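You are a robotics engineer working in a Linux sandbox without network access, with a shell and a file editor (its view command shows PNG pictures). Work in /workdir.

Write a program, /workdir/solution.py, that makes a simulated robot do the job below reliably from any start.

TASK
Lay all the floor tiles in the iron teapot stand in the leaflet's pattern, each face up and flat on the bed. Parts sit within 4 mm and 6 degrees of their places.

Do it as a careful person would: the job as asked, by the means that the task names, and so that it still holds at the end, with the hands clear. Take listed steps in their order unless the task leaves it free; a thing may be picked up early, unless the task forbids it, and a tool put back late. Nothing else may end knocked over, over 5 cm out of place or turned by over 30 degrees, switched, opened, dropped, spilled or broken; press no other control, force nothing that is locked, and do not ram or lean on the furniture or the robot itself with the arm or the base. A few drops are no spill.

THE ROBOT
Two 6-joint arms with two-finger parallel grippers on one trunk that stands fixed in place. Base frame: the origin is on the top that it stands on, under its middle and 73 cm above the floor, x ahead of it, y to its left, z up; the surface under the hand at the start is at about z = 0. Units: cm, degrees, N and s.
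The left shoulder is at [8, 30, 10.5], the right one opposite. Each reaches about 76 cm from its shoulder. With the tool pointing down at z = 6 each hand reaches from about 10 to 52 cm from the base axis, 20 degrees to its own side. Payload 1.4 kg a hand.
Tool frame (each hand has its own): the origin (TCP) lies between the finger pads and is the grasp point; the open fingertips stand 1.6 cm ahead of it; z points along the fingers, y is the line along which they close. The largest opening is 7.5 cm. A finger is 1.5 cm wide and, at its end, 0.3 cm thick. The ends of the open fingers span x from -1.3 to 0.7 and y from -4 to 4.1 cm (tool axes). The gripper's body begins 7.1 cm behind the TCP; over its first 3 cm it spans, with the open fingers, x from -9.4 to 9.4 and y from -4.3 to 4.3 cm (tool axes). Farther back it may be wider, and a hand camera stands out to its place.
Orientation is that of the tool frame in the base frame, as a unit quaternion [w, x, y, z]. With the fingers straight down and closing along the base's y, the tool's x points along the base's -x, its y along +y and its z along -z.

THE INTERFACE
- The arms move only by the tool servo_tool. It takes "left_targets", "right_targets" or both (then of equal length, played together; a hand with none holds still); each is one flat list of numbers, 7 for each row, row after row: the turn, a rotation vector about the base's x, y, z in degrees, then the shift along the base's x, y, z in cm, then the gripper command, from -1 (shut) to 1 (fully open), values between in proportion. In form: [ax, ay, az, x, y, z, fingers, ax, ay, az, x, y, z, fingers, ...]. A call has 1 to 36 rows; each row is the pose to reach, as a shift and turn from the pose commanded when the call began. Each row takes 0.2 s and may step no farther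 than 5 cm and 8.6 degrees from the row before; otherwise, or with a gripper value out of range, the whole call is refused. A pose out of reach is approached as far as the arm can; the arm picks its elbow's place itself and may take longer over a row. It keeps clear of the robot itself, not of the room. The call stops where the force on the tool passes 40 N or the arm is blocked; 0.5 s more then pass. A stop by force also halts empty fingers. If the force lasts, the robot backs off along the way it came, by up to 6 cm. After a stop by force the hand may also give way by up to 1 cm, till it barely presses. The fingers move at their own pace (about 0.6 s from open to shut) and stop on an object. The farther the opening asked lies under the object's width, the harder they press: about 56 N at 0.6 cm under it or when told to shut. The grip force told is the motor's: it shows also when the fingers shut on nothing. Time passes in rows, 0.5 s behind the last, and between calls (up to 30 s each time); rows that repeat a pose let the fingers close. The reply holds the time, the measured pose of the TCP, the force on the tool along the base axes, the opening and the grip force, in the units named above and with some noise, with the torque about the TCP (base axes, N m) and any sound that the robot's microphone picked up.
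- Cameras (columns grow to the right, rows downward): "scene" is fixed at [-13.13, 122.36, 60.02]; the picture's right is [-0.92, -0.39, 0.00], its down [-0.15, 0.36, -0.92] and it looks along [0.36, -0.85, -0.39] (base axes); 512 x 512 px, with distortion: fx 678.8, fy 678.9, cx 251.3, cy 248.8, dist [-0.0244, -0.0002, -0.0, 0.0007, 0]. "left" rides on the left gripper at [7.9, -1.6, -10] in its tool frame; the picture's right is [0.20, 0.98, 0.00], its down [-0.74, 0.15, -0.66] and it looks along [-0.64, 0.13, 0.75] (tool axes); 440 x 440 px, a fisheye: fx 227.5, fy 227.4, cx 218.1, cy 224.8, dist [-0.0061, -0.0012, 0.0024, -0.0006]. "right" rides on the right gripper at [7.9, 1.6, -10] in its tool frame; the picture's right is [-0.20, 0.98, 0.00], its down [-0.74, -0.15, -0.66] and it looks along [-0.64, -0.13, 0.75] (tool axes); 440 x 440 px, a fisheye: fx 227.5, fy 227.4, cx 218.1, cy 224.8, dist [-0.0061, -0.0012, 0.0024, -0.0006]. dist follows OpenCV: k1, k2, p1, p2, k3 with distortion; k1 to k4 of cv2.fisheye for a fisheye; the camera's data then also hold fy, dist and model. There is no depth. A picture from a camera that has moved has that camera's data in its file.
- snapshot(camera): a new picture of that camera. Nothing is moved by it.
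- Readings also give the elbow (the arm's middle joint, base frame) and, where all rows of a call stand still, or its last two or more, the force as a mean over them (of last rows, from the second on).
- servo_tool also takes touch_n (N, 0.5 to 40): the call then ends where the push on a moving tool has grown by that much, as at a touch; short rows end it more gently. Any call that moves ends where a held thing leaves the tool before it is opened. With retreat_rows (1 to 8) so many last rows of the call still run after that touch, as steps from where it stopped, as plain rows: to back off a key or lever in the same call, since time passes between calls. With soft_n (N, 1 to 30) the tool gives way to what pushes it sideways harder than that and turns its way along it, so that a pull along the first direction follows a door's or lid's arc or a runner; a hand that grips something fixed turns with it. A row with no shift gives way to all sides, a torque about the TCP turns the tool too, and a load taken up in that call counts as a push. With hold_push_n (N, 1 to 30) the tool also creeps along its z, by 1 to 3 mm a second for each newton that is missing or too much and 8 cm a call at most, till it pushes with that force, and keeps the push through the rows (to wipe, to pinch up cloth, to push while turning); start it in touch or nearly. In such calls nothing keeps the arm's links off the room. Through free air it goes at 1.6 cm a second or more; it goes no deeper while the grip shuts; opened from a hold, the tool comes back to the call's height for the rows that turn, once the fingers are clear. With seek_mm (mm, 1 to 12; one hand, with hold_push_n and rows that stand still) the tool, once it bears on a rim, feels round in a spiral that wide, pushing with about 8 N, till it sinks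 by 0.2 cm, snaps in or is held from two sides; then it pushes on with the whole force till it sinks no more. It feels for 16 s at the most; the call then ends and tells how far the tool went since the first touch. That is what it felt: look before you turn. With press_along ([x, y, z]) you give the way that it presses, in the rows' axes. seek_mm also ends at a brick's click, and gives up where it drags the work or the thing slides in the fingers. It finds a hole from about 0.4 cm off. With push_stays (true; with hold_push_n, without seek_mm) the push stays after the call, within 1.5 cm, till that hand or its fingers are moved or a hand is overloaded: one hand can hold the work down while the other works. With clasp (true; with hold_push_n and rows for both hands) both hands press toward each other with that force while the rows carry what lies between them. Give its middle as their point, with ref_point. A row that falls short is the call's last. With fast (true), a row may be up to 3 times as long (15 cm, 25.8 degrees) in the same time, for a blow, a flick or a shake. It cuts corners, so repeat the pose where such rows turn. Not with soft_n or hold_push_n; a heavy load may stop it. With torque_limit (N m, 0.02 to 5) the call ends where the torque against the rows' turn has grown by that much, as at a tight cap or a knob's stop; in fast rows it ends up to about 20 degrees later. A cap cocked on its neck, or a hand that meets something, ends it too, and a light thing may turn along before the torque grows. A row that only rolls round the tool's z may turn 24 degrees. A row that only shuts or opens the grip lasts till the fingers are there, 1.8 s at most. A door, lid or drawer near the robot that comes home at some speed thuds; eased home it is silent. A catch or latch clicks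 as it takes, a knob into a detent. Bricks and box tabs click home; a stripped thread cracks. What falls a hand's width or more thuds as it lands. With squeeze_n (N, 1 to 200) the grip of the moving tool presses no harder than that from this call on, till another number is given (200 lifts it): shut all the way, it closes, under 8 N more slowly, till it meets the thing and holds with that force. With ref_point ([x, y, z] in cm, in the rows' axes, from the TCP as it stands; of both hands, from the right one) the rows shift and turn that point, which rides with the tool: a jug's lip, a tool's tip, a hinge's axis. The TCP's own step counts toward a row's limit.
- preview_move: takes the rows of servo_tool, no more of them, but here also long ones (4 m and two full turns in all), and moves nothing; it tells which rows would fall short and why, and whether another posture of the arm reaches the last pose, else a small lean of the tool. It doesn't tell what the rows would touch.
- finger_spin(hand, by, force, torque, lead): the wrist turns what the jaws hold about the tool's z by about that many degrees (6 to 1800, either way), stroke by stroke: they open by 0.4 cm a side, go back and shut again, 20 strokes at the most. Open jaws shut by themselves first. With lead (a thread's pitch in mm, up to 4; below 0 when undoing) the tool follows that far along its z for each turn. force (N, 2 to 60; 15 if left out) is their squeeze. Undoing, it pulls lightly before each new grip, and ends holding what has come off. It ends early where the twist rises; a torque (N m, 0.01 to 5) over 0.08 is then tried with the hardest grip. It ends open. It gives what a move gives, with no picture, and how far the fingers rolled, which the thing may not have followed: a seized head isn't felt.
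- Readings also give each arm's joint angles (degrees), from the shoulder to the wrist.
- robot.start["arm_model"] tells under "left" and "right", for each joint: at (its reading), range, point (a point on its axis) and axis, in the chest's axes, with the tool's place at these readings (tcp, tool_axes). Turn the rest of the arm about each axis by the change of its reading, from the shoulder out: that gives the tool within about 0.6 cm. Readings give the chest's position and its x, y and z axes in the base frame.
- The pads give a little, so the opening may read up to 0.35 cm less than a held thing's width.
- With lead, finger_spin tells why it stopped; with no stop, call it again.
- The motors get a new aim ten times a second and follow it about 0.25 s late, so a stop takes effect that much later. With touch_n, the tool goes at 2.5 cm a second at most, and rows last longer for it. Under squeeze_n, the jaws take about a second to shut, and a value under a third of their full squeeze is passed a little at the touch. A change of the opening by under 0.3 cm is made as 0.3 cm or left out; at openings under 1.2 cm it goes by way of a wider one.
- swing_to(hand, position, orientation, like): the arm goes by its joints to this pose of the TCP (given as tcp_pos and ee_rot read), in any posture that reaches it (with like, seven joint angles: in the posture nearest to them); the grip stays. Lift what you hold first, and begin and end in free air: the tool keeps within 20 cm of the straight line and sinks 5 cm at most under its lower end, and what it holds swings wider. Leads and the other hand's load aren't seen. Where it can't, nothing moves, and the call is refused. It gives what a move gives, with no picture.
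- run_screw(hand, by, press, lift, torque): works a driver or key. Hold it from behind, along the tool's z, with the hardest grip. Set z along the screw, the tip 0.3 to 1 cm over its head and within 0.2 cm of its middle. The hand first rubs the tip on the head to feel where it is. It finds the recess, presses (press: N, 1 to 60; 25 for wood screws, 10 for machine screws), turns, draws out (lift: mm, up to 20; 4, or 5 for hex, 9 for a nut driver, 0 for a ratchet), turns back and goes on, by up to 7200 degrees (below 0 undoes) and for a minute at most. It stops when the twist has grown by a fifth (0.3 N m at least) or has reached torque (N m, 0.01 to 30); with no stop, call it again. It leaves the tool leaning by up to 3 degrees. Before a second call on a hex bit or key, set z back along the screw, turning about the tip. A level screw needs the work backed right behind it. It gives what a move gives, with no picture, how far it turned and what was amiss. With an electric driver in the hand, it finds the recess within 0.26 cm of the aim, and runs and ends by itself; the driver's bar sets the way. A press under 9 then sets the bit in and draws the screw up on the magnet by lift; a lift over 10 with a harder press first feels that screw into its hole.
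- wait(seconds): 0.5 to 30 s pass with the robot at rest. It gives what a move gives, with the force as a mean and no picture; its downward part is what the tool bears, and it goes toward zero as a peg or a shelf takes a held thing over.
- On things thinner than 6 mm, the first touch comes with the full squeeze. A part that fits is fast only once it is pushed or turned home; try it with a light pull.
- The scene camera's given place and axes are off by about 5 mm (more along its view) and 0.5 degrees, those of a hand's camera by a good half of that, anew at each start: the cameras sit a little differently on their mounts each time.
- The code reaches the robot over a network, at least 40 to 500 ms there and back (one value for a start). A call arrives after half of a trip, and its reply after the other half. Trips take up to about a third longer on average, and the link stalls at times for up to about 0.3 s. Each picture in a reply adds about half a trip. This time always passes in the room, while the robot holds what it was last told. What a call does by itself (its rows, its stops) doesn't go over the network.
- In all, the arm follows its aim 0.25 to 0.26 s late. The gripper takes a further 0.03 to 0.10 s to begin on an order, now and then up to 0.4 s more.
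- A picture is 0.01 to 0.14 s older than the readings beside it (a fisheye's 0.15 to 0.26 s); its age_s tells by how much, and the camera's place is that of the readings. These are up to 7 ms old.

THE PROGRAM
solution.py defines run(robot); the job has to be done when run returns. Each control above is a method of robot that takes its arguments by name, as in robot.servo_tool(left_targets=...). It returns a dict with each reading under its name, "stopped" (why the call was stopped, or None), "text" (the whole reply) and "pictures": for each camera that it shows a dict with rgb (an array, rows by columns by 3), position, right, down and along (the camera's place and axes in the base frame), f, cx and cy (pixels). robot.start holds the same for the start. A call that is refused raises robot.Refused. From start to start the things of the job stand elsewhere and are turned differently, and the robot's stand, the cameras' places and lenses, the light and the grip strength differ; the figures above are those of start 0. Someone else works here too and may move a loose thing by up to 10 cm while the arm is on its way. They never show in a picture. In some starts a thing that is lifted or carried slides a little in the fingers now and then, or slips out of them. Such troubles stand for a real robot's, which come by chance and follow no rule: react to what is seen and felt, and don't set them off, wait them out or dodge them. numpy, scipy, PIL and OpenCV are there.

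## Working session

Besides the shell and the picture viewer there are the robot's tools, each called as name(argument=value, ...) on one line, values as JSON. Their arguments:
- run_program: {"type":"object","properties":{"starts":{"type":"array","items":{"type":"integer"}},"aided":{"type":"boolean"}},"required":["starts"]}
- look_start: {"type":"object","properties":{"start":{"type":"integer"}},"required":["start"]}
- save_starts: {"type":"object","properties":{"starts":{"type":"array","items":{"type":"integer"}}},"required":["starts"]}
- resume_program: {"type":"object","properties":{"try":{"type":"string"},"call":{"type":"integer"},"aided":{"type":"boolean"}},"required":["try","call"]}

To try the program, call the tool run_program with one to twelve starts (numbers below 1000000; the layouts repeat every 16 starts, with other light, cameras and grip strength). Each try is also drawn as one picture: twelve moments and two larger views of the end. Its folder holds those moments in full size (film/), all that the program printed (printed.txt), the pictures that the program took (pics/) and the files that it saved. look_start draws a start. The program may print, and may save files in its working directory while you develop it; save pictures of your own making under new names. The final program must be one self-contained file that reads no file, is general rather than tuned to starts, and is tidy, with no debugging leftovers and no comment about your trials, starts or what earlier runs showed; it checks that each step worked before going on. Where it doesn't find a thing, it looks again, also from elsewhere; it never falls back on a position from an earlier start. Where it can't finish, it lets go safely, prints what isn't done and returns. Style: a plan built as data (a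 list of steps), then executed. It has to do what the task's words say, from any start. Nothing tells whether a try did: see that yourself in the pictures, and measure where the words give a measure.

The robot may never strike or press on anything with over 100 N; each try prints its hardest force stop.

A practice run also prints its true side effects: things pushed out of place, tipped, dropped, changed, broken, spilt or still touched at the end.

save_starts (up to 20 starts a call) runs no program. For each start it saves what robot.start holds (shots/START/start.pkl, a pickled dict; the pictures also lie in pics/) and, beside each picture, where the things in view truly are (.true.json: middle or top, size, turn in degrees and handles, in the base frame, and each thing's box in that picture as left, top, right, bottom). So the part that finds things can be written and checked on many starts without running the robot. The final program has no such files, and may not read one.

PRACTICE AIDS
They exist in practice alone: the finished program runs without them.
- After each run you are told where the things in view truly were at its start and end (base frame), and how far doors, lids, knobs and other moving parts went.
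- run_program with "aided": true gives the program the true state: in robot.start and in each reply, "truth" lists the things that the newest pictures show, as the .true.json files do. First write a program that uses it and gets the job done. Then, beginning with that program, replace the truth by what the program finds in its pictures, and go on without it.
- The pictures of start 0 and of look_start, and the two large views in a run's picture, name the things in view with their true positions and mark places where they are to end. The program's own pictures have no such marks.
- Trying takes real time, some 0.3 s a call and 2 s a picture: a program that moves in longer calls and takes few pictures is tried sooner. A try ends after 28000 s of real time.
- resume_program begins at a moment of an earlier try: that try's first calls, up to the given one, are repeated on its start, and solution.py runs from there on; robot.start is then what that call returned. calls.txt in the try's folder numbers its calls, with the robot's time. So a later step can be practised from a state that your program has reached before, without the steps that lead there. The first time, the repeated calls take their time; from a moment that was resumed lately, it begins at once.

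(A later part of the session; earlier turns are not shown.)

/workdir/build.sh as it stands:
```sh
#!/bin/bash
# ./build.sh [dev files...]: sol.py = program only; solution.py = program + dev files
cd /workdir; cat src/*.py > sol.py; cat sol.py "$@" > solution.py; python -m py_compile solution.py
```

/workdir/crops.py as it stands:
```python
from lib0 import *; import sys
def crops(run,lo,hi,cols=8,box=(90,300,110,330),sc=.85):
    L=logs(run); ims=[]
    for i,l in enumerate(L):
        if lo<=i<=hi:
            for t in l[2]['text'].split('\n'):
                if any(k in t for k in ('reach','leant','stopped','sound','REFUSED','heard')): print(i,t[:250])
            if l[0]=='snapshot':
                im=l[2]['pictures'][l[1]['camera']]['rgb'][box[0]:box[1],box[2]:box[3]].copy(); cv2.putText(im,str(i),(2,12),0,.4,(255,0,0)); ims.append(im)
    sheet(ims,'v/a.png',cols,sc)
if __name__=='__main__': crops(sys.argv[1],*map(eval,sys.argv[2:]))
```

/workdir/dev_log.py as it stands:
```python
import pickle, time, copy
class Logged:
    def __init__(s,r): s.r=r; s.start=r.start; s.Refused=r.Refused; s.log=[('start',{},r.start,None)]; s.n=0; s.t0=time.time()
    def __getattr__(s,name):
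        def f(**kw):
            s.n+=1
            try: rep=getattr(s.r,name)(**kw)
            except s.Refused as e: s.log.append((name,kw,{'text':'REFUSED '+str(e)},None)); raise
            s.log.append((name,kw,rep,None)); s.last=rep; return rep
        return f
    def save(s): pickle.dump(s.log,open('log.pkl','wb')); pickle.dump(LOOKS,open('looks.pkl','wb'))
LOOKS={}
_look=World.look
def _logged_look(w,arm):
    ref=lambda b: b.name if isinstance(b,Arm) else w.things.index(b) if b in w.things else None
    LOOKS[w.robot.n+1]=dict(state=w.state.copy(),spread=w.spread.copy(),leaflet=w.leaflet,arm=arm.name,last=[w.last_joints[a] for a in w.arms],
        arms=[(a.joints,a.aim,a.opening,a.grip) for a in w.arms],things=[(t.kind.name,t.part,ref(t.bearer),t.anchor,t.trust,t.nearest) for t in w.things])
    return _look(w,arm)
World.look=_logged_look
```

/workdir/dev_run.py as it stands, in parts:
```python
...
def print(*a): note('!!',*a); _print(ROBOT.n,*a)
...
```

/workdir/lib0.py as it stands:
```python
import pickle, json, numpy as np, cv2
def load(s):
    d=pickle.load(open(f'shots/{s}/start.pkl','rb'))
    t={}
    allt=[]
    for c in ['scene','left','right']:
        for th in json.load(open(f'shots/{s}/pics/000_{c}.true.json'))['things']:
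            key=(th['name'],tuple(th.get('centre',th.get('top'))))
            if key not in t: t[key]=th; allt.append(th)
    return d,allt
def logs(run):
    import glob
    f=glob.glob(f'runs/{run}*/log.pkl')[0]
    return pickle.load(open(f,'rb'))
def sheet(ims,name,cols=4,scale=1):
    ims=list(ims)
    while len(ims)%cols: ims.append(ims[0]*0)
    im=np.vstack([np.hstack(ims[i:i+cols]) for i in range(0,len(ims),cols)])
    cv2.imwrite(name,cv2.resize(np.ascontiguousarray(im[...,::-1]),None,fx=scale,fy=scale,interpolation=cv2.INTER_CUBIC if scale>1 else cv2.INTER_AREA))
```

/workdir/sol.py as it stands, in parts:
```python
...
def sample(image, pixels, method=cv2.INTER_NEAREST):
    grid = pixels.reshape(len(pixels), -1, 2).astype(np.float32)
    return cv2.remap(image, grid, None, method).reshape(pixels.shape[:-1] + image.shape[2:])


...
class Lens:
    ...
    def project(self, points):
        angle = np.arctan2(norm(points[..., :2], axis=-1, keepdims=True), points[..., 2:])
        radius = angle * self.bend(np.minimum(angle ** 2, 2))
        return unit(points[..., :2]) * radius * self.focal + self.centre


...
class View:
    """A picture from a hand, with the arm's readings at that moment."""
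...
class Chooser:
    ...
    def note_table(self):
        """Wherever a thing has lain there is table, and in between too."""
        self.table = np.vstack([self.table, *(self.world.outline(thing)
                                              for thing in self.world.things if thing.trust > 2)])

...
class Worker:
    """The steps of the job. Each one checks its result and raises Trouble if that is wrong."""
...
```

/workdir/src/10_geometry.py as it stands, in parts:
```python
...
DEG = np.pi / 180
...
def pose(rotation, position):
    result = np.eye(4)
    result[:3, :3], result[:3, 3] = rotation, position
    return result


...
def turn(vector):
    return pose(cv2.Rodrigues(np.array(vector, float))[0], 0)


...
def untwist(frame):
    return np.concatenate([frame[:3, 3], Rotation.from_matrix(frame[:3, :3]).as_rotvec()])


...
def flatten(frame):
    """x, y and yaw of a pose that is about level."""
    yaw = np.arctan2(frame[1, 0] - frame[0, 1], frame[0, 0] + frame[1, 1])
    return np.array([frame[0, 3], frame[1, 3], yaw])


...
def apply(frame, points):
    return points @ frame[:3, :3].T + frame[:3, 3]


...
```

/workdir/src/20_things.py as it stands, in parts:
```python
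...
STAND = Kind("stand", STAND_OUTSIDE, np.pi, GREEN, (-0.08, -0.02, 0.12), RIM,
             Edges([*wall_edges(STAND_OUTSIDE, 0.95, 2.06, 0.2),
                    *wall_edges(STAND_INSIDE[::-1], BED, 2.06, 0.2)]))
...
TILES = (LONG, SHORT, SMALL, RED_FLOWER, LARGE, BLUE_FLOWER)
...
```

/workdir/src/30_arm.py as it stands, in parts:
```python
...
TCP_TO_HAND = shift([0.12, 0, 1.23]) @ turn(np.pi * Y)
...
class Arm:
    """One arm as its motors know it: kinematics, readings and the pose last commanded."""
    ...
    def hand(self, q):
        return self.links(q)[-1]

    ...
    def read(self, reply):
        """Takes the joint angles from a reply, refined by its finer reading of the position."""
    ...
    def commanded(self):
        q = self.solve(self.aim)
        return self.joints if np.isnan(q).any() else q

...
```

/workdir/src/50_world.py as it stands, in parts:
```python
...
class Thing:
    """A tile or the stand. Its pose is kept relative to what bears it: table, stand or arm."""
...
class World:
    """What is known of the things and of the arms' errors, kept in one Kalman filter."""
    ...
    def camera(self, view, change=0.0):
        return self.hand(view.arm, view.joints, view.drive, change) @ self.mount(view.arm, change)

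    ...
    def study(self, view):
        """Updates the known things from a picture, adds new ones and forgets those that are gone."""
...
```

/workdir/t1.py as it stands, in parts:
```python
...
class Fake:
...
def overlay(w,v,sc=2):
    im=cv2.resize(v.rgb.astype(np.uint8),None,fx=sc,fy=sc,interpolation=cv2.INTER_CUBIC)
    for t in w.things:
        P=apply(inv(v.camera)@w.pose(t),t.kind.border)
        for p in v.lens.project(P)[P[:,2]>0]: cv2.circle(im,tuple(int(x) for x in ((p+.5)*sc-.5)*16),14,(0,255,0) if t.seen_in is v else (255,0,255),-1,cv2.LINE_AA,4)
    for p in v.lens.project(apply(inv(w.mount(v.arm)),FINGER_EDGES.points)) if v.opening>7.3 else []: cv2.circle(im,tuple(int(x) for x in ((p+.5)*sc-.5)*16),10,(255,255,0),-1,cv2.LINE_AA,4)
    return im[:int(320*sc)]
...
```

View /workdir/start0/pics/000_scene.png

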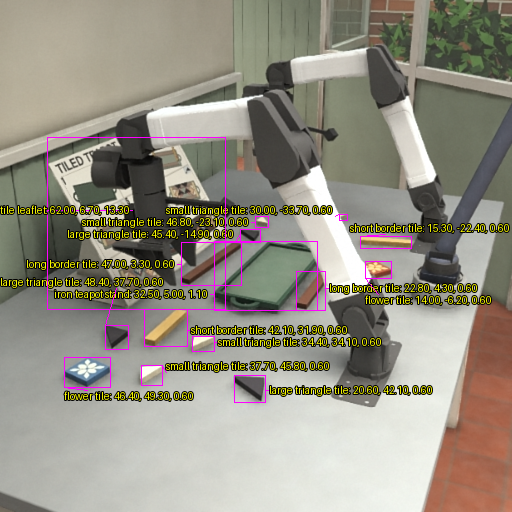

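```bash
cd /workdir && ./build.sh dev_log.py dev_run.py && echo ok
```

```text
ok
```

run_program(starts=[0])

```text
start 0: the program ran to its end; ended at 1436 s after 504 calls; force stops 0; side effects: none; picture: runs/011_start0/film.png
truly, at the start (base frame, cm): iron teapot stand middle [32.5, 5.0, 1.1], turned -90.0 degrees; long border tile middle [47.0, 3.3, 0.6], turned -95.0 degrees; long border tile middle [22.8, 4.3, 0.6], turned 91.0 degrees; short border tile middle [42.1, 31.9, 0.6], turned 90.0 degrees; short border tile middle [15.3, -22.4, 0.6], turned -167.0 degrees; small triangle tile middle [34.4, 34.1, 0.6], turned -115.0 degrees; small triangle tile middle [37.7, 45.8, 0.6], turned -105.0 degrees; small triangle tile middle [46.8, -23.1, 0.6], turned -51.0 degrees; small triangle tile middle [30.0, -33.7, 0.6], turned 24.0 degrees; large triangle tile middle [48.4, 37.7, 0.6], turned 133.0 degrees; large triangle tile middle [20.6, 42.1, 0.6], turned 152.0 degrees; large triangle tile middle [45.4, -14.9, 0.6], turned 143.0 degrees; large triangle tile middle [33.2, -23.1, 0.6], turned 99.0 degrees; flower tile middle [14.0, -6.2, 0.6], turned -127.0 degrees; flower tile middle [46.4, 49.3, 0.6], turned -11.0 degrees; tile leaflet middle [62.0, 6.7, 13.3], turned -91.0 degrees
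truly, at the end (base frame, cm): iron teapot stand middle [32.5, 5.0, 1.1], turned -90.0 degrees; long border tile middle [37.2, 4.9, 2.0], turned 90.0 degrees; long border tile middle [27.7, 5.1, 2.0], turned 90.0 degrees; short border tile middle [32.4, 16.9, 2.0], turned 0.0 degrees; short border tile middle [32.4, -7.0, 2.0], turned -180.0 degrees; small triangle tile middle [29.7, 15.0, 2.0], turned 45.0 degrees; small triangle tile middle [35.0, 14.8, 2.0], turned -44.0 degrees; small triangle tile middle [35.0, -4.7, 2.0], turned -135.0 degrees; small triangle tile middle [29.7, -5.0, 2.0], turned 137.0 degrees; large triangle tile middle [34.3, 8.6, 2.0], turned 90.0 degrees; large triangle tile middle [30.5, 8.5, 2.0], turned -91.0 degrees; large triangle tile middle [45.4, -14.9, 0.6], turned 143.0 degrees; large triangle tile middle [30.7, 1.7, 2.0], turned -90.0 degrees; flower tile middle [32.4, 12.1, 2.0], turned -135.0 degrees; flower tile middle [32.4, -2.0, 2.0], turned -46.0 degrees; flower tile middle [46.4, 49.3, 0.6], turned -11.0 degrees
223 lay the small triangle at (9.885, -2.685): the fingers missed a small triangle
228 lay the small triangle at (9.885, -2.685): a small triangle doesn't lie as it was last seen
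419 the large triangle at (3.6, 1.82) doesn't lie right
460 the large triangle at (3.6, -1.82) doesn't lie right
497 the large triangle at (-3.6, 1.82) doesn't lie right
498 lay the large triangle at (-3.6, -1.82): the right arm stopped: it fell short
500 lay the large triangle at (-3.6, -1.82): the left arm stopped: it fell short
501 lay the large triangle at (-3.6, -1.82): the left arm stopped: it fell short
502 lay the large triangle at (-3.6, -1.82): the left arm stopped: it fell short
503 lay the large triangle at (-3.6, -1.82): the left arm stopped: it fell short
504 lay the large triangle at (-3.6, -1.82): the left arm stopped: it fell short
504 Not done: lay the large triangle at (-3.6, -1.82)
real 1025 cpu 94
```

```bash
cd /workdir && cat runs/011_start0/trace.txt | cut -c1-170; python crops.py 011_start0 380 504
```

```text
  44   learn 18 leaflet 1.09 stand [31.92  5.38 91.54]17; small triangle [  36.09   46.35 -102.81]9; large triangle [ 19.02  42.14 153.65]8; short border [40.81 32.54 91.
  44 confirm small triangle [ 51.52  17.63 -22.03]
  46 confirm small triangle [ 53.43 -12.77 106.86]
  49 take long border [22.27  4.41 92.03] left 180 0
  62   take [ 0.07 -0.04  0.01 -0.09 -0.08  0.05] open 2.06
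  64   check_hold [0.11 0.3  2.96 0.66 0.59] slip [ 0.    0.   -0.    0.01  0.03 -0.04]
  68   check_hold [-0.01  0.07  1.7   2.1  -0.06] slip [ 0.    0.01 -0.   -0.04  0.06 -0.01]
  74   check_hold [0.08 0.04 1.75 2.13 0.1 ] slip [ 0.    0.01 -0.01 -0.1   0.06 -0.01]
  78   check_hold [0.01 0.01 1.73 2.21 0.02] slip [ 0.    0.01 -0.   -0.14  0.05 -0.  ]
  80   check_hold [ 0.05  0.07  0.02  0.06 -0.01] slip [-0.    0.01 -0.01 -0.11  0.08 -0.01]
  87   let_go True [ 0.03  0.05 -0.    0.   -0.03]
  87 take long border [46.55  4.08 86.63] left 0 0
 100   take [-0.    0.04 -0.07  0.05  0.06 -0.26] open 2.06
 102   check_hold [ 0.37 -0.36  2.03  2.02  1.08] slip [ 0.01 -0.01 -0.01 -0.02 -0.15  0.02]
 108   check_hold [-0.09 -0.    1.69  1.93  0.  ] slip [ 0.01 -0.01 -0.01 -0.07 -0.18  0.02]
 112   check_hold [-0.03  0.06  1.72  1.75 -0.02] slip [ 0.02 -0.01 -0.01 -0.11 -0.21  0.02]
 114   check_hold [-0.16 -0.    0.18  0.59 -0.04] slip [ 0.02 -0.01 -0.02 -0.15 -0.26  0.02]
 121   let_go True [-0.16  0.03  0.    0.01 -0.23]
 121 take short border [40.84 32.55 91.52] left 0 0
 132   take [ 0.07  0.03  0.08 -0.46  0.14 -0.02] open 2.06
 134   check_hold [ 0.35 -0.39  2.74  1.12  1.47] slip [-0.   -0.   -0.    0.02  0.05 -0.01]
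 139   check_hold [ 0.02  0.07  1.7   2.18 -0.07] slip [-0.01 -0.   -0.    0.06  0.05 -0.03]
 141   check_hold [-0.01  0.03  0.09  0.12 -0.11] slip [-0.   -0.   -0.    0.03  0.03 -0.06]
 148   let_go True [-0.04  0.04  0.    0.01 -0.15]
 148 take short border [ 15.5  -22.51  14.21] right 0 0
 160   take [ 0.02 -0.03 -0.02  0.01  0.03 -0.06] open 2.06
 162   check_hold [-0.33 -0.14  2.98  0.62  0.44] slip [-0.    0.   -0.   -0.05  0.09 -0.02]
 168   check_hold [-0.16  0.19  1.78  1.73  0.29] slip [-0.    0.    0.   -0.08  0.11 -0.01]
 174   check_hold [-0.08  0.    1.85  2.01  0.05] slip [-0.01  0.    0.   -0.12  0.15 -0.02]
 176   check_hold [-0.1   0.03  0.06  0.25  0.03] slip [-0.01  0.    0.01 -0.15  0.16 -0.04]
 183   let_go True [-0.07  0.04  0.    0.01  0.04]
 183 take small triangle [  33.1    34.58 -113.5 ] left 180 0
 194   take [-0.16 -0.01 -0.07  0.07 -0.15  0.35] open 2.31
 196   check_hold [-0.27 -0.4   2.77  0.49  1.45] slip [-0.   -0.   -0.   -0.04  0.02  0.01]
 201   check_hold [-0.12  0.08  1.75  2.15 -0.08] slip [-0.   -0.   -0.   -0.07  0.04  0.  ]
 204   check_hold [-0.09  0.06  1.76  2.16 -0.14] slip [-0.   -0.   -0.   -0.1   0.07 -0.02]
 206   check_hold [-0.02  0.18  0.45  0.41 -0.15] slip [-0.   -0.   -0.   -0.11  0.08 -0.05]
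 213   let_go True [0.05 0.1  0.   0.01 0.07]
 213 take small triangle [  36.08   46.35 -102.79] left 180 0
 223 !! lay the small triangle at (9.885, -2.685): the fingers missed a small triangle
 226 take small triangle [  36.07   46.35 -102.87] left 180 0
 228 !! lay the small triangle at (9.885, -2.685): a small triangle doesn't lie as it was last seen
 228 confirm small triangle [  35.43   39.9  -100.36]
 230 take small triangle [  35.43   39.91 -100.27] left 0 0
 242   take [ 0.03  0.05  0.08  0.11 -0.02 -0.16] open 2.31
 244   check_hold [ 0.02 -0.1   3.37  0.65 -1.05] slip [ 0.    0.    0.    0.    0.05 -0.07]
 249   check_hold [ 0.05  0.05  1.72  1.22 -0.18] slip [ 0.    0.   -0.    0.03  0.06 -0.09]
 255   check_hold [0.02 0.08 1.66 1.33 0.  ] slip [ 0.    0.   -0.    0.06  0.05 -0.07]
 258   check_hold [0.04 0.03 1.74 1.37 0.08] slip [ 0.01  0.   -0.    0.09  0.05 -0.06]
 260   check_hold [0.08 0.11 0.63 0.25 0.07] slip [ 0.    0.01 -0.    0.14  0.06 -0.04]
 267   let_go True [0.05 0.16 0.   0.02 0.96]
 267 take small triangle [ 30.47 -33.48  25.45] right 0 0
 280   take [ 0.01 -0.02 -0.02 -0.04  0.03 -0.73] open 2.31
 282   check_hold [-0.3  -0.12  3.08  0.71 -1.7 ] slip [ 0.   -0.    0.   -0.03  0.01  0.06]
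 288   check_hold [-0.04  0.06  1.8   1.62  0.26] slip [ 0.   -0.    0.   -0.05  0.03  0.11]
 290   check_hold [-0.06  0.1   0.54  0.08  0.31] slip [ 0.   -0.   -0.   -0.07  0.01  0.15]
 297   let_go True [-0.13  0.09  0.    0.02  1.31]
 297 take small triangle [ 47.04 -22.34 -49.75] right 180 0
 309   take [ 0.06  0.03 -0.02 -0.04 -0.11  0.15] open 2.31
 311   check_hold [-0.1  -0.08  3.43  0.76  0.88] slip [ 0.   -0.   -0.    0.08  0.02 -0.09]
 316   check_hold [ 0.    0.08  1.79  1.27 -0.13] slip [ 0.   -0.    0.    0.13  0.03 -0.15]
 318   check_hold [ 0.14 -0.04  0.91  0.83 -0.22] slip [ 0.    0.    0.    0.18  0.05 -0.21]
 325   let_go True [ 0.14  0.17 -0.    0.02 -0.1 ]
 325 take red flower [12.43  8.46 73.11] left 180 0
 337   take [-0.01 -0.01 -0.01  0.21  0.17 -0.01] open 4.93
 339   check_hold [0.15 0.27 2.94 0.33 0.28] slip [ 0.   -0.01  0.   -0.   -0.03 -0.04]
 345   check_hold [-0.13  0.12  1.68  1.67 -0.01] slip [-0.   -0.01  0.    0.02 -0.04 -0.04]
 347   check_hold [-0.05  0.14  0.56  0.15  0.04] slip [ 0.   -0.01  0.    0.05  0.01 -0.03]
 354   let_go True [-0.02  0.1   0.    0.02 -0.57]
 354 take red flower [13.73 -6.41 54.93] right 0 0
 366   take [ 0.03 -0.02 -0.04  0.07  0.01  0.03] open 4.93
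 368   check_hold [ 0.07  0.29  3.21  0.21 -0.42] slip [ 0.   -0.    0.   -0.03  0.03  0.01]
 374   check_hold [0.21 0.17 1.67 1.22 0.03] slip [-0.   -0.    0.01 -0.03  0.05 -0.01]
 379   check_hold [ 0.17  0.1   1.8   1.55 -0.03] slip [-0.   -0.    0.01 -0.04  0.07 -0.05]
 381   check_hold [ 0.18  0.07  0.67  0.38 -0.09] slip [-0.01 -0.    0.01 -0.06  0.08 -0.07]
 388   let_go True [ 0.11  0.05  0.    0.02 -0.18]
 388 take large triangle [ 19.01  42.12 153.59] left 0 0
 402   take [0.08 0.06 0.03 0.07 0.01 0.36] open 3.36
 404   check_hold [ 0.26 -0.2   3.25  0.54  1.19] slip [ 0.   -0.01  0.    0.05 -0.01  0.01]
 410   check_hold [-0.03  0.1   1.7   1.36 -0.28] slip [ 0.   -0.    0.    0.05 -0.01 -0.05]
 412   check_hold [-0.06  0.11  0.59  0.14 -0.37] slip [ 0.   -0.    0.    0.02 -0.07 -0.06]
 419   let_go False [-0.06  0.11  0.    0.02 -0.37]
 419 !! the large triangle at (3.6, 1.82) doesn't lie right
 419 take large triangle [ 46.96  38.46 134.22] left 180 0
 431   take [ 0.06 -0.01  0.07  0.04  0.13 -0.31] open 3.36
 433   check_hold [ 0.14 -0.2   2.57  0.95 -0.93] slip [ 0.    0.   -0.   -0.03  0.08  0.07]
 439   check_hold [ 0.11 -0.07  1.78  1.47  0.11] slip [ 0.    0.   -0.   -0.06  0.13  0.08]
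 445   check_hold [ 0.03  0.08  1.69  1.09 -0.15] slip [ 0.01  0.   -0.   -0.08  0.17  0.07]
 451   check_hold [-0.07  0.04  1.73  1.37 -0.21] slip [ 0.01  0.    0.   -0.1   0.19  0.05]
 453   check_hold [-0.07  0.06  0.61  0.12 -0.23] slip [ 0.01  0.    0.   -0.11  0.21  0.05]
 460   let_go False [-0.07  0.06  0.    0.02 -0.23]
 460 !! the large triangle at (3.6, -1.82) doesn't lie right
 460 take large triangle [ 33.36 -22.77 100.37] right 180 0
 473   take [-0.11  0.05 -0.02 -0.09  0.06 -0.3 ] open 3.36
 475   check_hold [-0.08 -0.18  3.44  0.64 -1.85] slip [ 0.   -0.01  0.    0.06  0.04 -0.16]
 479   check_hold [ 0.15  0.15  1.77  1.15 -0.02] slip [-0.   -0.01  0.    0.04  0.03 -0.18]
 485   check_hold [ 0.22  0.11  1.81  1.29 -0.12] slip [-0.   -0.    0.    0.01  0.01 -0.19]
 488   check_hold [0.24 0.05 1.86 1.37 0.01] slip [ 0.   -0.    0.    0.02  0.03 -0.25]
 490   check_hold [ 0.38 -0.06  0.57  0.52 -0.06] slip [ 0.   -0.    0.    0.03  0.1  -0.3 ]
 497   let_go False [ 0.38 -0.05  0.    0.02 -0.06]
 497 !! the large triangle at (-3.6, 1.82) doesn't lie right
 497 take large triangle [  5.59 -21.45  44.72] right 0 0
 498 !! lay the large triangle at (-3.6, -1.82): the right arm stopped: it fell short
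 498 confirm large triangle [ 6.7  25.76 91.9 ]
 500 !! lay the large triangle at (-3.6, -1.82): the left arm stopped: it fell short
 500 confirm large triangle [ 6.7  25.76 91.9 ]
 501 !! lay the large triangle at (-3.6, -1.82): the left arm stopped: it fell short
 501 confirm large triangle [ 6.7  25.76 91.9 ]
 502 !! lay the large triangle at (-3.6, -1.82): the left arm stopped: it fell short
 502 confirm large triangle [ 6.7  25.76 91.9 ]
 503 !! lay the large triangle at (-3.6, -1.82): the left arm stopped: it fell short
 503 confirm large triangle [ 6.7  25.76 91.9 ]
 504 !! lay the large triangle at (-3.6, -1.82): the left arm stopped: it fell short
 504 !! Not done: lay the large triangle at (-3.6, -1.82)
498 right hand out of reach, approached as far as the arm can: row 10 (row 10: the arm would meet the robot's body; short by 2.3 cm and 4.0 degrees)
500 left hand out of reach, approached as far as the arm can: row 17 (row 17: the arm would meet the robot's body; short by 0.8 cm and 5.0 degrees)
501 left hand out of reach, approached as far as the arm can: row 1 (row 1: the arm would meet the robot's body; short by 1.3 cm and 8.0 degrees)
502 left hand out of reach, approached as far as the arm can: row 1 (row 1: the arm would meet the robot's body; short by 1.3 cm and 8.0 degrees)
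503 left hand out of reach, approached as far as the arm can: row 1 (row 1: the arm would meet the robot's body; short by 1.3 cm and 8.0 degrees)
504 left hand out of reach, approached as far as the arm can: row 1 (row 1: the arm would meet the robot's body; short by 1.3 cm and 8.0 degrees)
```

View /workdir/v/a.png

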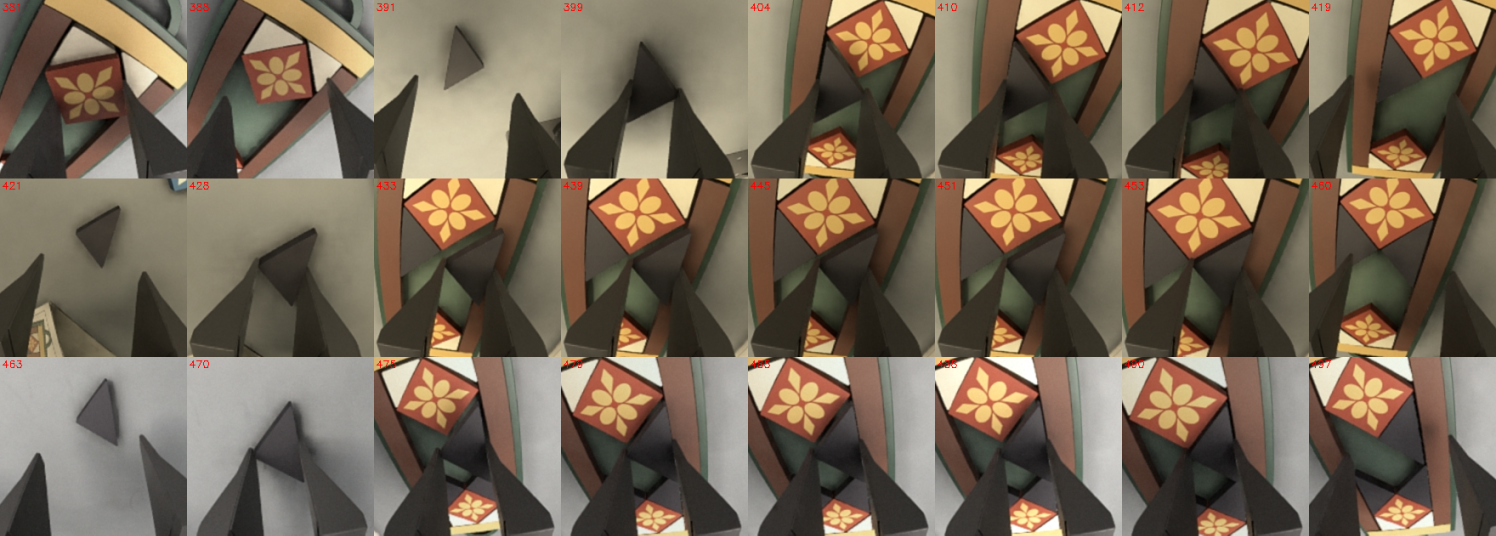

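```bash
cd /workdir
cat > t6.py <<'E'
# restore world before look n
from t1 import *
import pickle
KINDS={k.name:k for k in (STAND,*TILES)}
_c={}
def data(run):
    if run not in _c: _c.clear(); _c[run]=(logs(run),pickle.load(open(f'runs/{run}/looks.pkl','rb')))
    return _c[run]
def restore(run,n):
    L,K=data(run); d=K[n]; k=Worker(Fake(L[0][2])); w=k.world
    w.state,w.spread,w.leaflet=d['state'].copy(),d['spread'].copy(),d['leaflet']
    for a,s,l in zip(w.arms,d['arms'],d['last']): a.joints,a.aim,a.opening,a.grip=s; w.last_joints[a]=l
    w.things=[Thing(KINDS[t[0]],t[1],None,t[3],t[4],None,t[5]) for t in d['things']]
    A={a.name:a for a in w.arms}
    for t,s in zip(w.things,d['things']): t.bearer=A[s[2]] if s[2] in A else None if s[2] is None else w.things[s[2]]
    a=A[d['arm']]; v=View(a,w.lenses[a],L[n][2]['pictures'][a.name]['rgb']); k.choose.note_table()
    return k,w,v
def moves(run):
    "per servo call: n, arm name, commanded joints, measured joints"
    L=data(run)[0]; r=Fake(L[0][2]); arms=[Arm(r,'left',1),Arm(r,'right',-1)]; out={}
    for n,(name,kw,rep,_) in enumerate(L):
        for a in arms:
            k=a.name+'_targets'
            if k in kw and 'stopped' in rep:
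                row=np.array(kw[k][-7:]); t=a.aim@inv(TCP_TO_HAND); a.read(rep)
                a.aim=pose(turn(row[:3]*DEG)[:3,:3]@t[:3,:3],t[:3,3]+row[3:6])@TCP_TO_HAND
                out[n]=(a,a.commanded(),a.joints,rep)
                if rep['stopped'] or 'out of reach' in rep['text']: a.aim=a.hand(a.joints)
    return out
E
cat > /tmp/a.py <<'E'
import sys; sys.path.insert(0,'/workdir')
from t6 import *
M=moves('011_start0')
for n in (79,113,140,175,205,259,289,317,346,380,411,452,489):
    a,c,q,rep=M[n]; _,c0,q0,_=M[n-2]
    print(n,a.name,'moved',(q-q0)/DEG,'lag',(c-q)/DEG,rep[a.name+'_wrist_force'])
L,K=data('011_start0'); prev=None
for n in K:
    cur={(t[0],t[1][0]) for t in K[n]['things']}
    if prev and cur!=prev[1]: print(prev[0],'+',cur-prev[1],'-',prev[1]-cur)
    prev=(n,cur)
E
python /tmp/a.py; head -1 runs/011_start0/trace.txt
```

```text
79 left moved [ 0.11  3.12  0.07 -0.84 -0.01 -0.  ] lag [-0.05  0.84 -0.49 -0.19  0.13  0.05] [-2.5, 2.9, -0.4]
113 left moved [ 0.11  2.27  0.2  -1.08  0.    0.  ] lag [-0.07  0.84 -0.34 -0.02  0.22  0.11] [-3.0, 3.2, -1.5]
140 left moved [ 0.01  3.49 -0.05 -1.03 -0.05 -0.01] lag [ 0.11  1.01 -0.2  -0.32 -0.08  0.03] [-4.8, 1.4, 1.0]
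175 right moved [ 0.06  3.12 -0.01 -0.83  0.12 -0.  ] lag [-0.06  0.91 -0.17 -0.35 -0.31  0.03] [-1.9, -1.3, -0.9]
205 left moved [ 0.23  3.2  -0.09 -0.49 -0.02  0.  ] lag [-0.02  1.06 -0.09 -0.67  0.25  0.21] [-3.3, 3.2, 2.5]
259 left moved [ 0.12  2.08  0.14 -0.55  0.09  0.01] lag [ 0.03  1.14 -0.33 -0.45 -0.    0.07] [-3.5, 0.8, 1.3]
289 right moved [ 0.07  2.28 -0.03 -0.52  0.02  0.1 ] lag [-0.01  1.27 -0.22 -0.54  0.1   0.07] [-1.7, -1.9, 1.5]
317 right moved [ 0.17  1.37  0.01 -0.77  0.11  0.1 ] lag [-0.08  1.43 -0.06 -0.2  -0.21  0.01] [-1.5, -1.0, 0.0]
346 left moved [-0.05  2.34  0.05 -0.58 -0.08  0.  ] lag [ 0.1   1.17 -0.45 -0.41  0.38  0.15] [-2.9, 2.9, -0.8]
380 right moved [-0.02  1.87 -0.02 -0.6   0.01  0.  ] lag [ 0.11  1.19 -0.47 -0.22  0.16  0.11] [-1.8, -2.2, -0.2]
411 left moved [ 0.08  2.1   0.08 -0.72 -0.09 -0.  ] lag [ 0.07  1.22 -0.45 -0.17  0.09  0.16] [-1.2, 1.7, 0.2]
452 left moved [-0.02  1.95  0.11 -0.62 -0.1  -0.  ] lag [ 0.12  0.96 -0.24 -0.29  0.1   0.12] [-3.0, 3.0, -0.2]
489 right moved [ 0.02  1.92  0.02 -0.89  0.03  0.09] lag [-0.1   0.96  0.06 -0.17 -0.04  0.01] [-2.1, -3.9, 0.4]
46 + set() - {('small triangle', np.int64(150))}
49 + set() - {('small triangle', np.int64(156))}
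228 + {('small triangle', np.int64(150))} - {('small triangle', np.int64(72))}
270 + {('large triangle', np.int64(72))} - set()
347 + {('small triangle', np.int64(156))} - set()
404 + {('large triangle', np.int64(180))} - set()
490 + {('large triangle', np.int64(186))} - set()
  44   learn 18 leaflet 1.09 stand [31.92  5.38 91.54]17; small triangle [  36.09   46.35 -102.81]9; large triangle [ 19.02  42.14 153.65]8; short border [40.81 32.54 91.53]10; blue flower [44.62 49.52 79.35]9; long border [22.27  4.41 92.03]9; small triangle [ 47.05 -22.33 -49.53]9; red flower [12.45  8.49 73.  ]7; red flower [13.75 -6.37 54.92]8; large triangle [ 33.38 -22.75 100.49]10; small triangle [ 51.52  17.63 -22.03]7; long border [46.53  4.08 86.51]8; short border [ 15.5  -22.5   14.17]7; small triangle [ 53.46 -12.76 106.88]8; large triangle [ 45.36 -14.22 143.9 ]9; small triangle [  33.12   34.59 -113.56]8; large triangle [ 46.95  38.48 133.95]6; small triangle [ 30.48 -33.47  25.48]7
```

```bash
cd /workdir && cat > /tmp/a.py <<'E'
import sys; sys.path.insert(0,'/workdir')
from t6 import *
ims=[]
for n in (221,270,347,404,490,497):
    try: k,w,v=restore('011_start0',n)
    except KeyError: k,w,v=restore('011_start0',n+1)
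    old=list(w.things); w.study(v); ims.append(overlay(w,v,1.2))
    print(n,[(t.kind.name,flatten(w.pose(t))) for t in w.things if t not in old])
sheet(ims,'v/a.png',3,1)
E
python /tmp/a.py
```

```text
Traceback (most recent call last):
  File "/tmp/a.py", line 5, in <module>
    try: k,w,v=restore('011_start0',n)
               ~~~~~~~^^^^^^^^^^^^^^^^
  File "/workdir/t6.py", line 10, in restore
    L,K=data(run); d=K[n]; k=Worker(Fake(L[0][2])); w=k.world
                     ~^^^
KeyError: 221

During handling of the above exception, another exception occurred:

Traceback (most recent call last):
  File "/tmp/a.py", line 6, in <module>
    except KeyError: k,w,v=restore('011_start0',n+1)
                           ~~~~~~~^^^^^^^^^^^^^^^^^^
  File "/workdir/t6.py", line 10, in restore
    L,K=data(run); d=K[n]; k=Worker(Fake(L[0][2])); w=k.world
                     ~^^^
KeyError: 222
```

View /workdir/v/a.png

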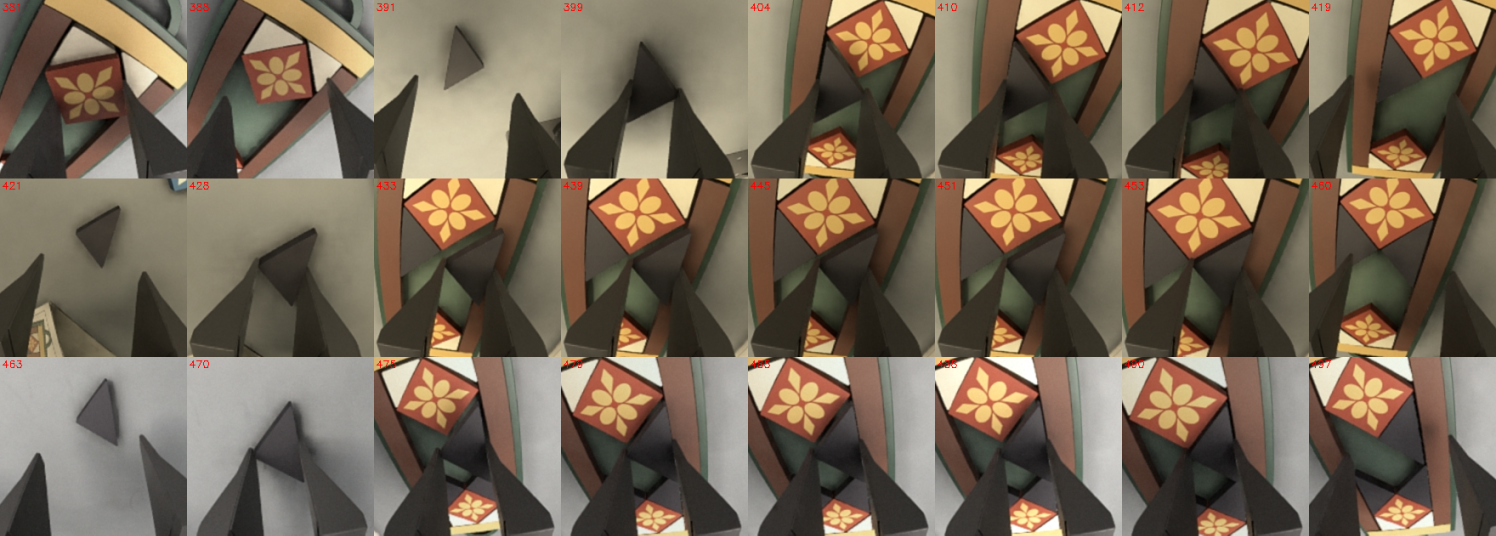

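```bash
cd /workdir && sed -i 's/(221,270/(228,270/' /tmp/a.py && python /tmp/a.py
```

```text
228 [('small triangle', array([35.43, 39.9 , -1.75]))]
270 [('large triangle', array([ 30.4 , -10.47,   2.48]))]
347 [('small triangle', array([ 52.44, -11.65,   1.42]))]
404 [('large triangle', array([  5.38, -21.58,   0.79]))]
490 [('large triangle', array([ 6.71, 25.79,  1.59]))]
497 []
```

View /workdir/v/a.png

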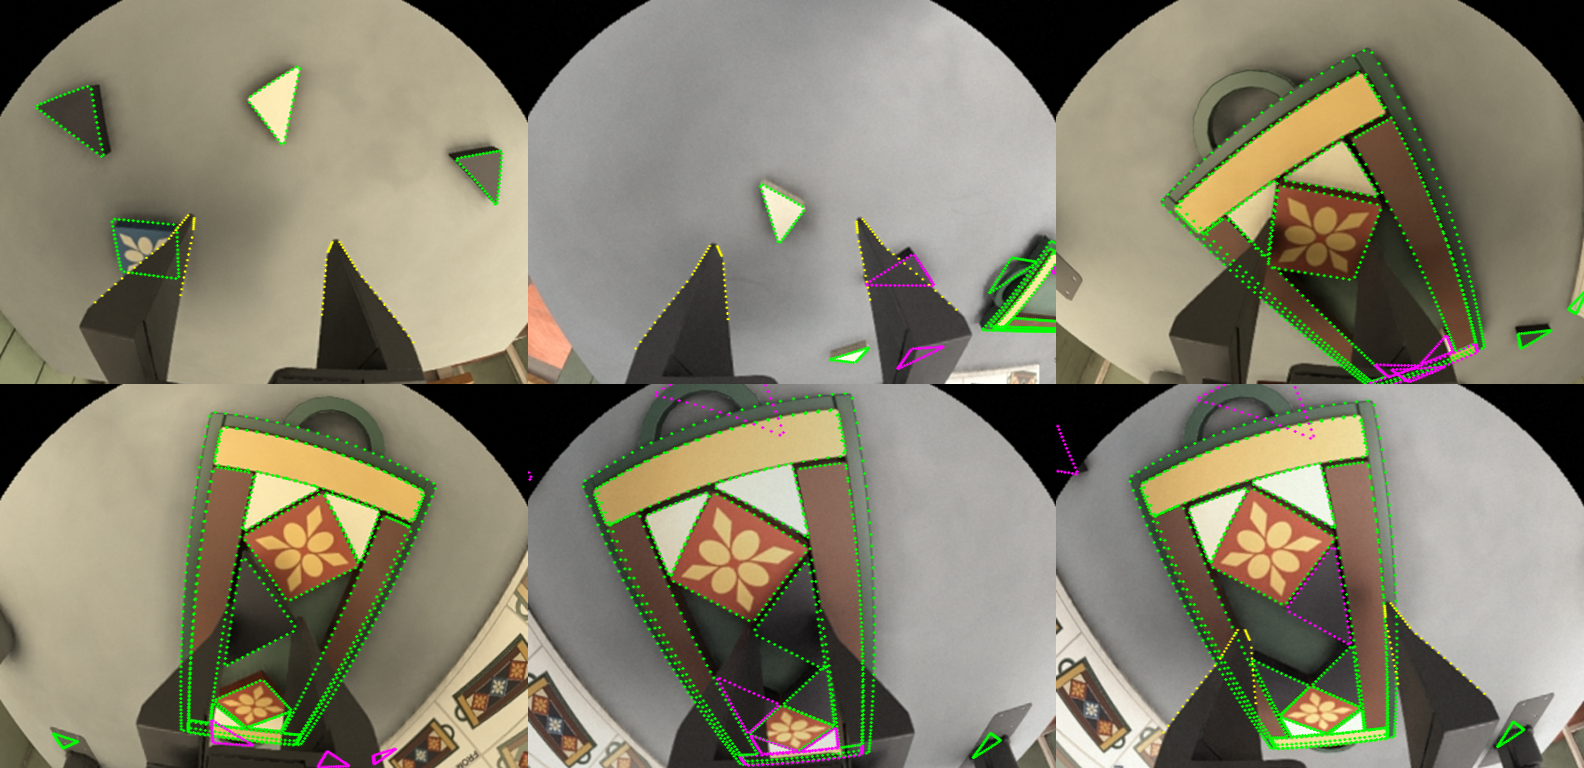

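```bash
cd /workdir && cat > t7.py <<'E'
# debug the fits of one look:  t7.py RUN kindprefix n...
from t6 import *
_fit=View.fit
def fit(s,edges,start,spread,*a,**k):
    r=_fit(s,edges,start,spread,*a,**k)
    kind=[q for q in KINDS.values() if q.edges is edges]
    if kind and kind[0].name.startswith(sys.argv[2]) and norm(start[:3,3])<MAXD:
        print('  fit',kind[0].name,(s.camera@start)[:3,3],None if r is None else (round(r.support,2),round(r.doubt,1),untwist(inv(start)@r.pose)/[1,1,1,DEG,DEG,DEG],'tone',sample(s.tone,s.lens.project(apply(r.pose,kind[0].top))).mean(0),round(norm(r.pose[:3,3]),1)))
    return r
View.fit=fit; MAXD=25
_m=World.measure
def m(s,view,edges,predict,*a,**k):
    r=_m(s,view,edges,predict,*a,**k)
    if [q for q in KINDS.values() if q.edges is edges and q.name.startswith(sys.argv[2])] and norm(predict(0.)[:3,3])<MAXD: print('   ->',r)
    return r
World.measure=m
ims=[]
for n in map(int,sys.argv[3:]):
    k,w,v=restore(sys.argv[1],n); print(n,'grain',v.grain); w.study(v)
    ims+=[cv2.resize(v.rgb.astype(np.uint8),None,fx=2,fy=2,interpolation=cv2.INTER_CUBIC)[140:560,230:650],overlay(w,v,2)[140:560,230:650]]
sheet(ims,'v/a.png',4,.9)
E
python t7.py 011_start0 large 419 460 497
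```

```text
419 grain 1.7320508
  fit large triangle [29.89  8.83  1.42] (0.76, np.float64(3.0), array([-0.13,  0.06,  0.  , -0.  , -0.02,  0.16]), 'tone', array([-0.94,  0.  , -0.04], dtype=float32), np.float64(17.0))
   -> False
460 grain 1.7320508
  fit large triangle [29.94  9.01  1.42] (0.91, np.float64(1.2), array([ 0.01, -0.01,  0.01, -0.  , -0.01, -0.22]), 'tone', array([-0.81,  0.03, -0.03], dtype=float32), np.float64(16.8))
   -> True
  fit large triangle [33.59  8.94  1.42] (0.67, np.float64(2.8), array([ 0.17,  0.01,  0.  , -0.01,  0.01,  0.34]), 'tone', array([-0.72,  0.01, -0.04], dtype=float32), np.float64(16.8))
   -> False
497 grain 2.828427
  fit large triangle [ 30.36 -10.4   -0.  ] None
   -> False
  fit large triangle [30.24  2.08  1.42] (0.71, np.float64(3.0), array([ 0.26, -0.  , -0.  , -0.01,  0.01, -0.33]), 'tone', array([-0.99,  0.  , -0.04], dtype=float32), np.float64(16.8))
   -> False
  fit large triangle [29.99  8.94  1.42] (0.93, np.float64(1.0), array([ 0.04,  0.01, -0.  , -0.  ,  0.02,  0.12]), 'tone', array([-0.98,  0.01, -0.05], dtype=float32), np.float64(21.0))
   -> True
  fit large triangle [33.59  8.9   1.42] (1.0, np.float64(1.7), array([ 0.08,  0.04,  0.01, -0.03, -0.03, -0.  ]), 'tone', array([-1.02,  0.01, -0.05], dtype=float32), np.float64(21.6))
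   -> True
```

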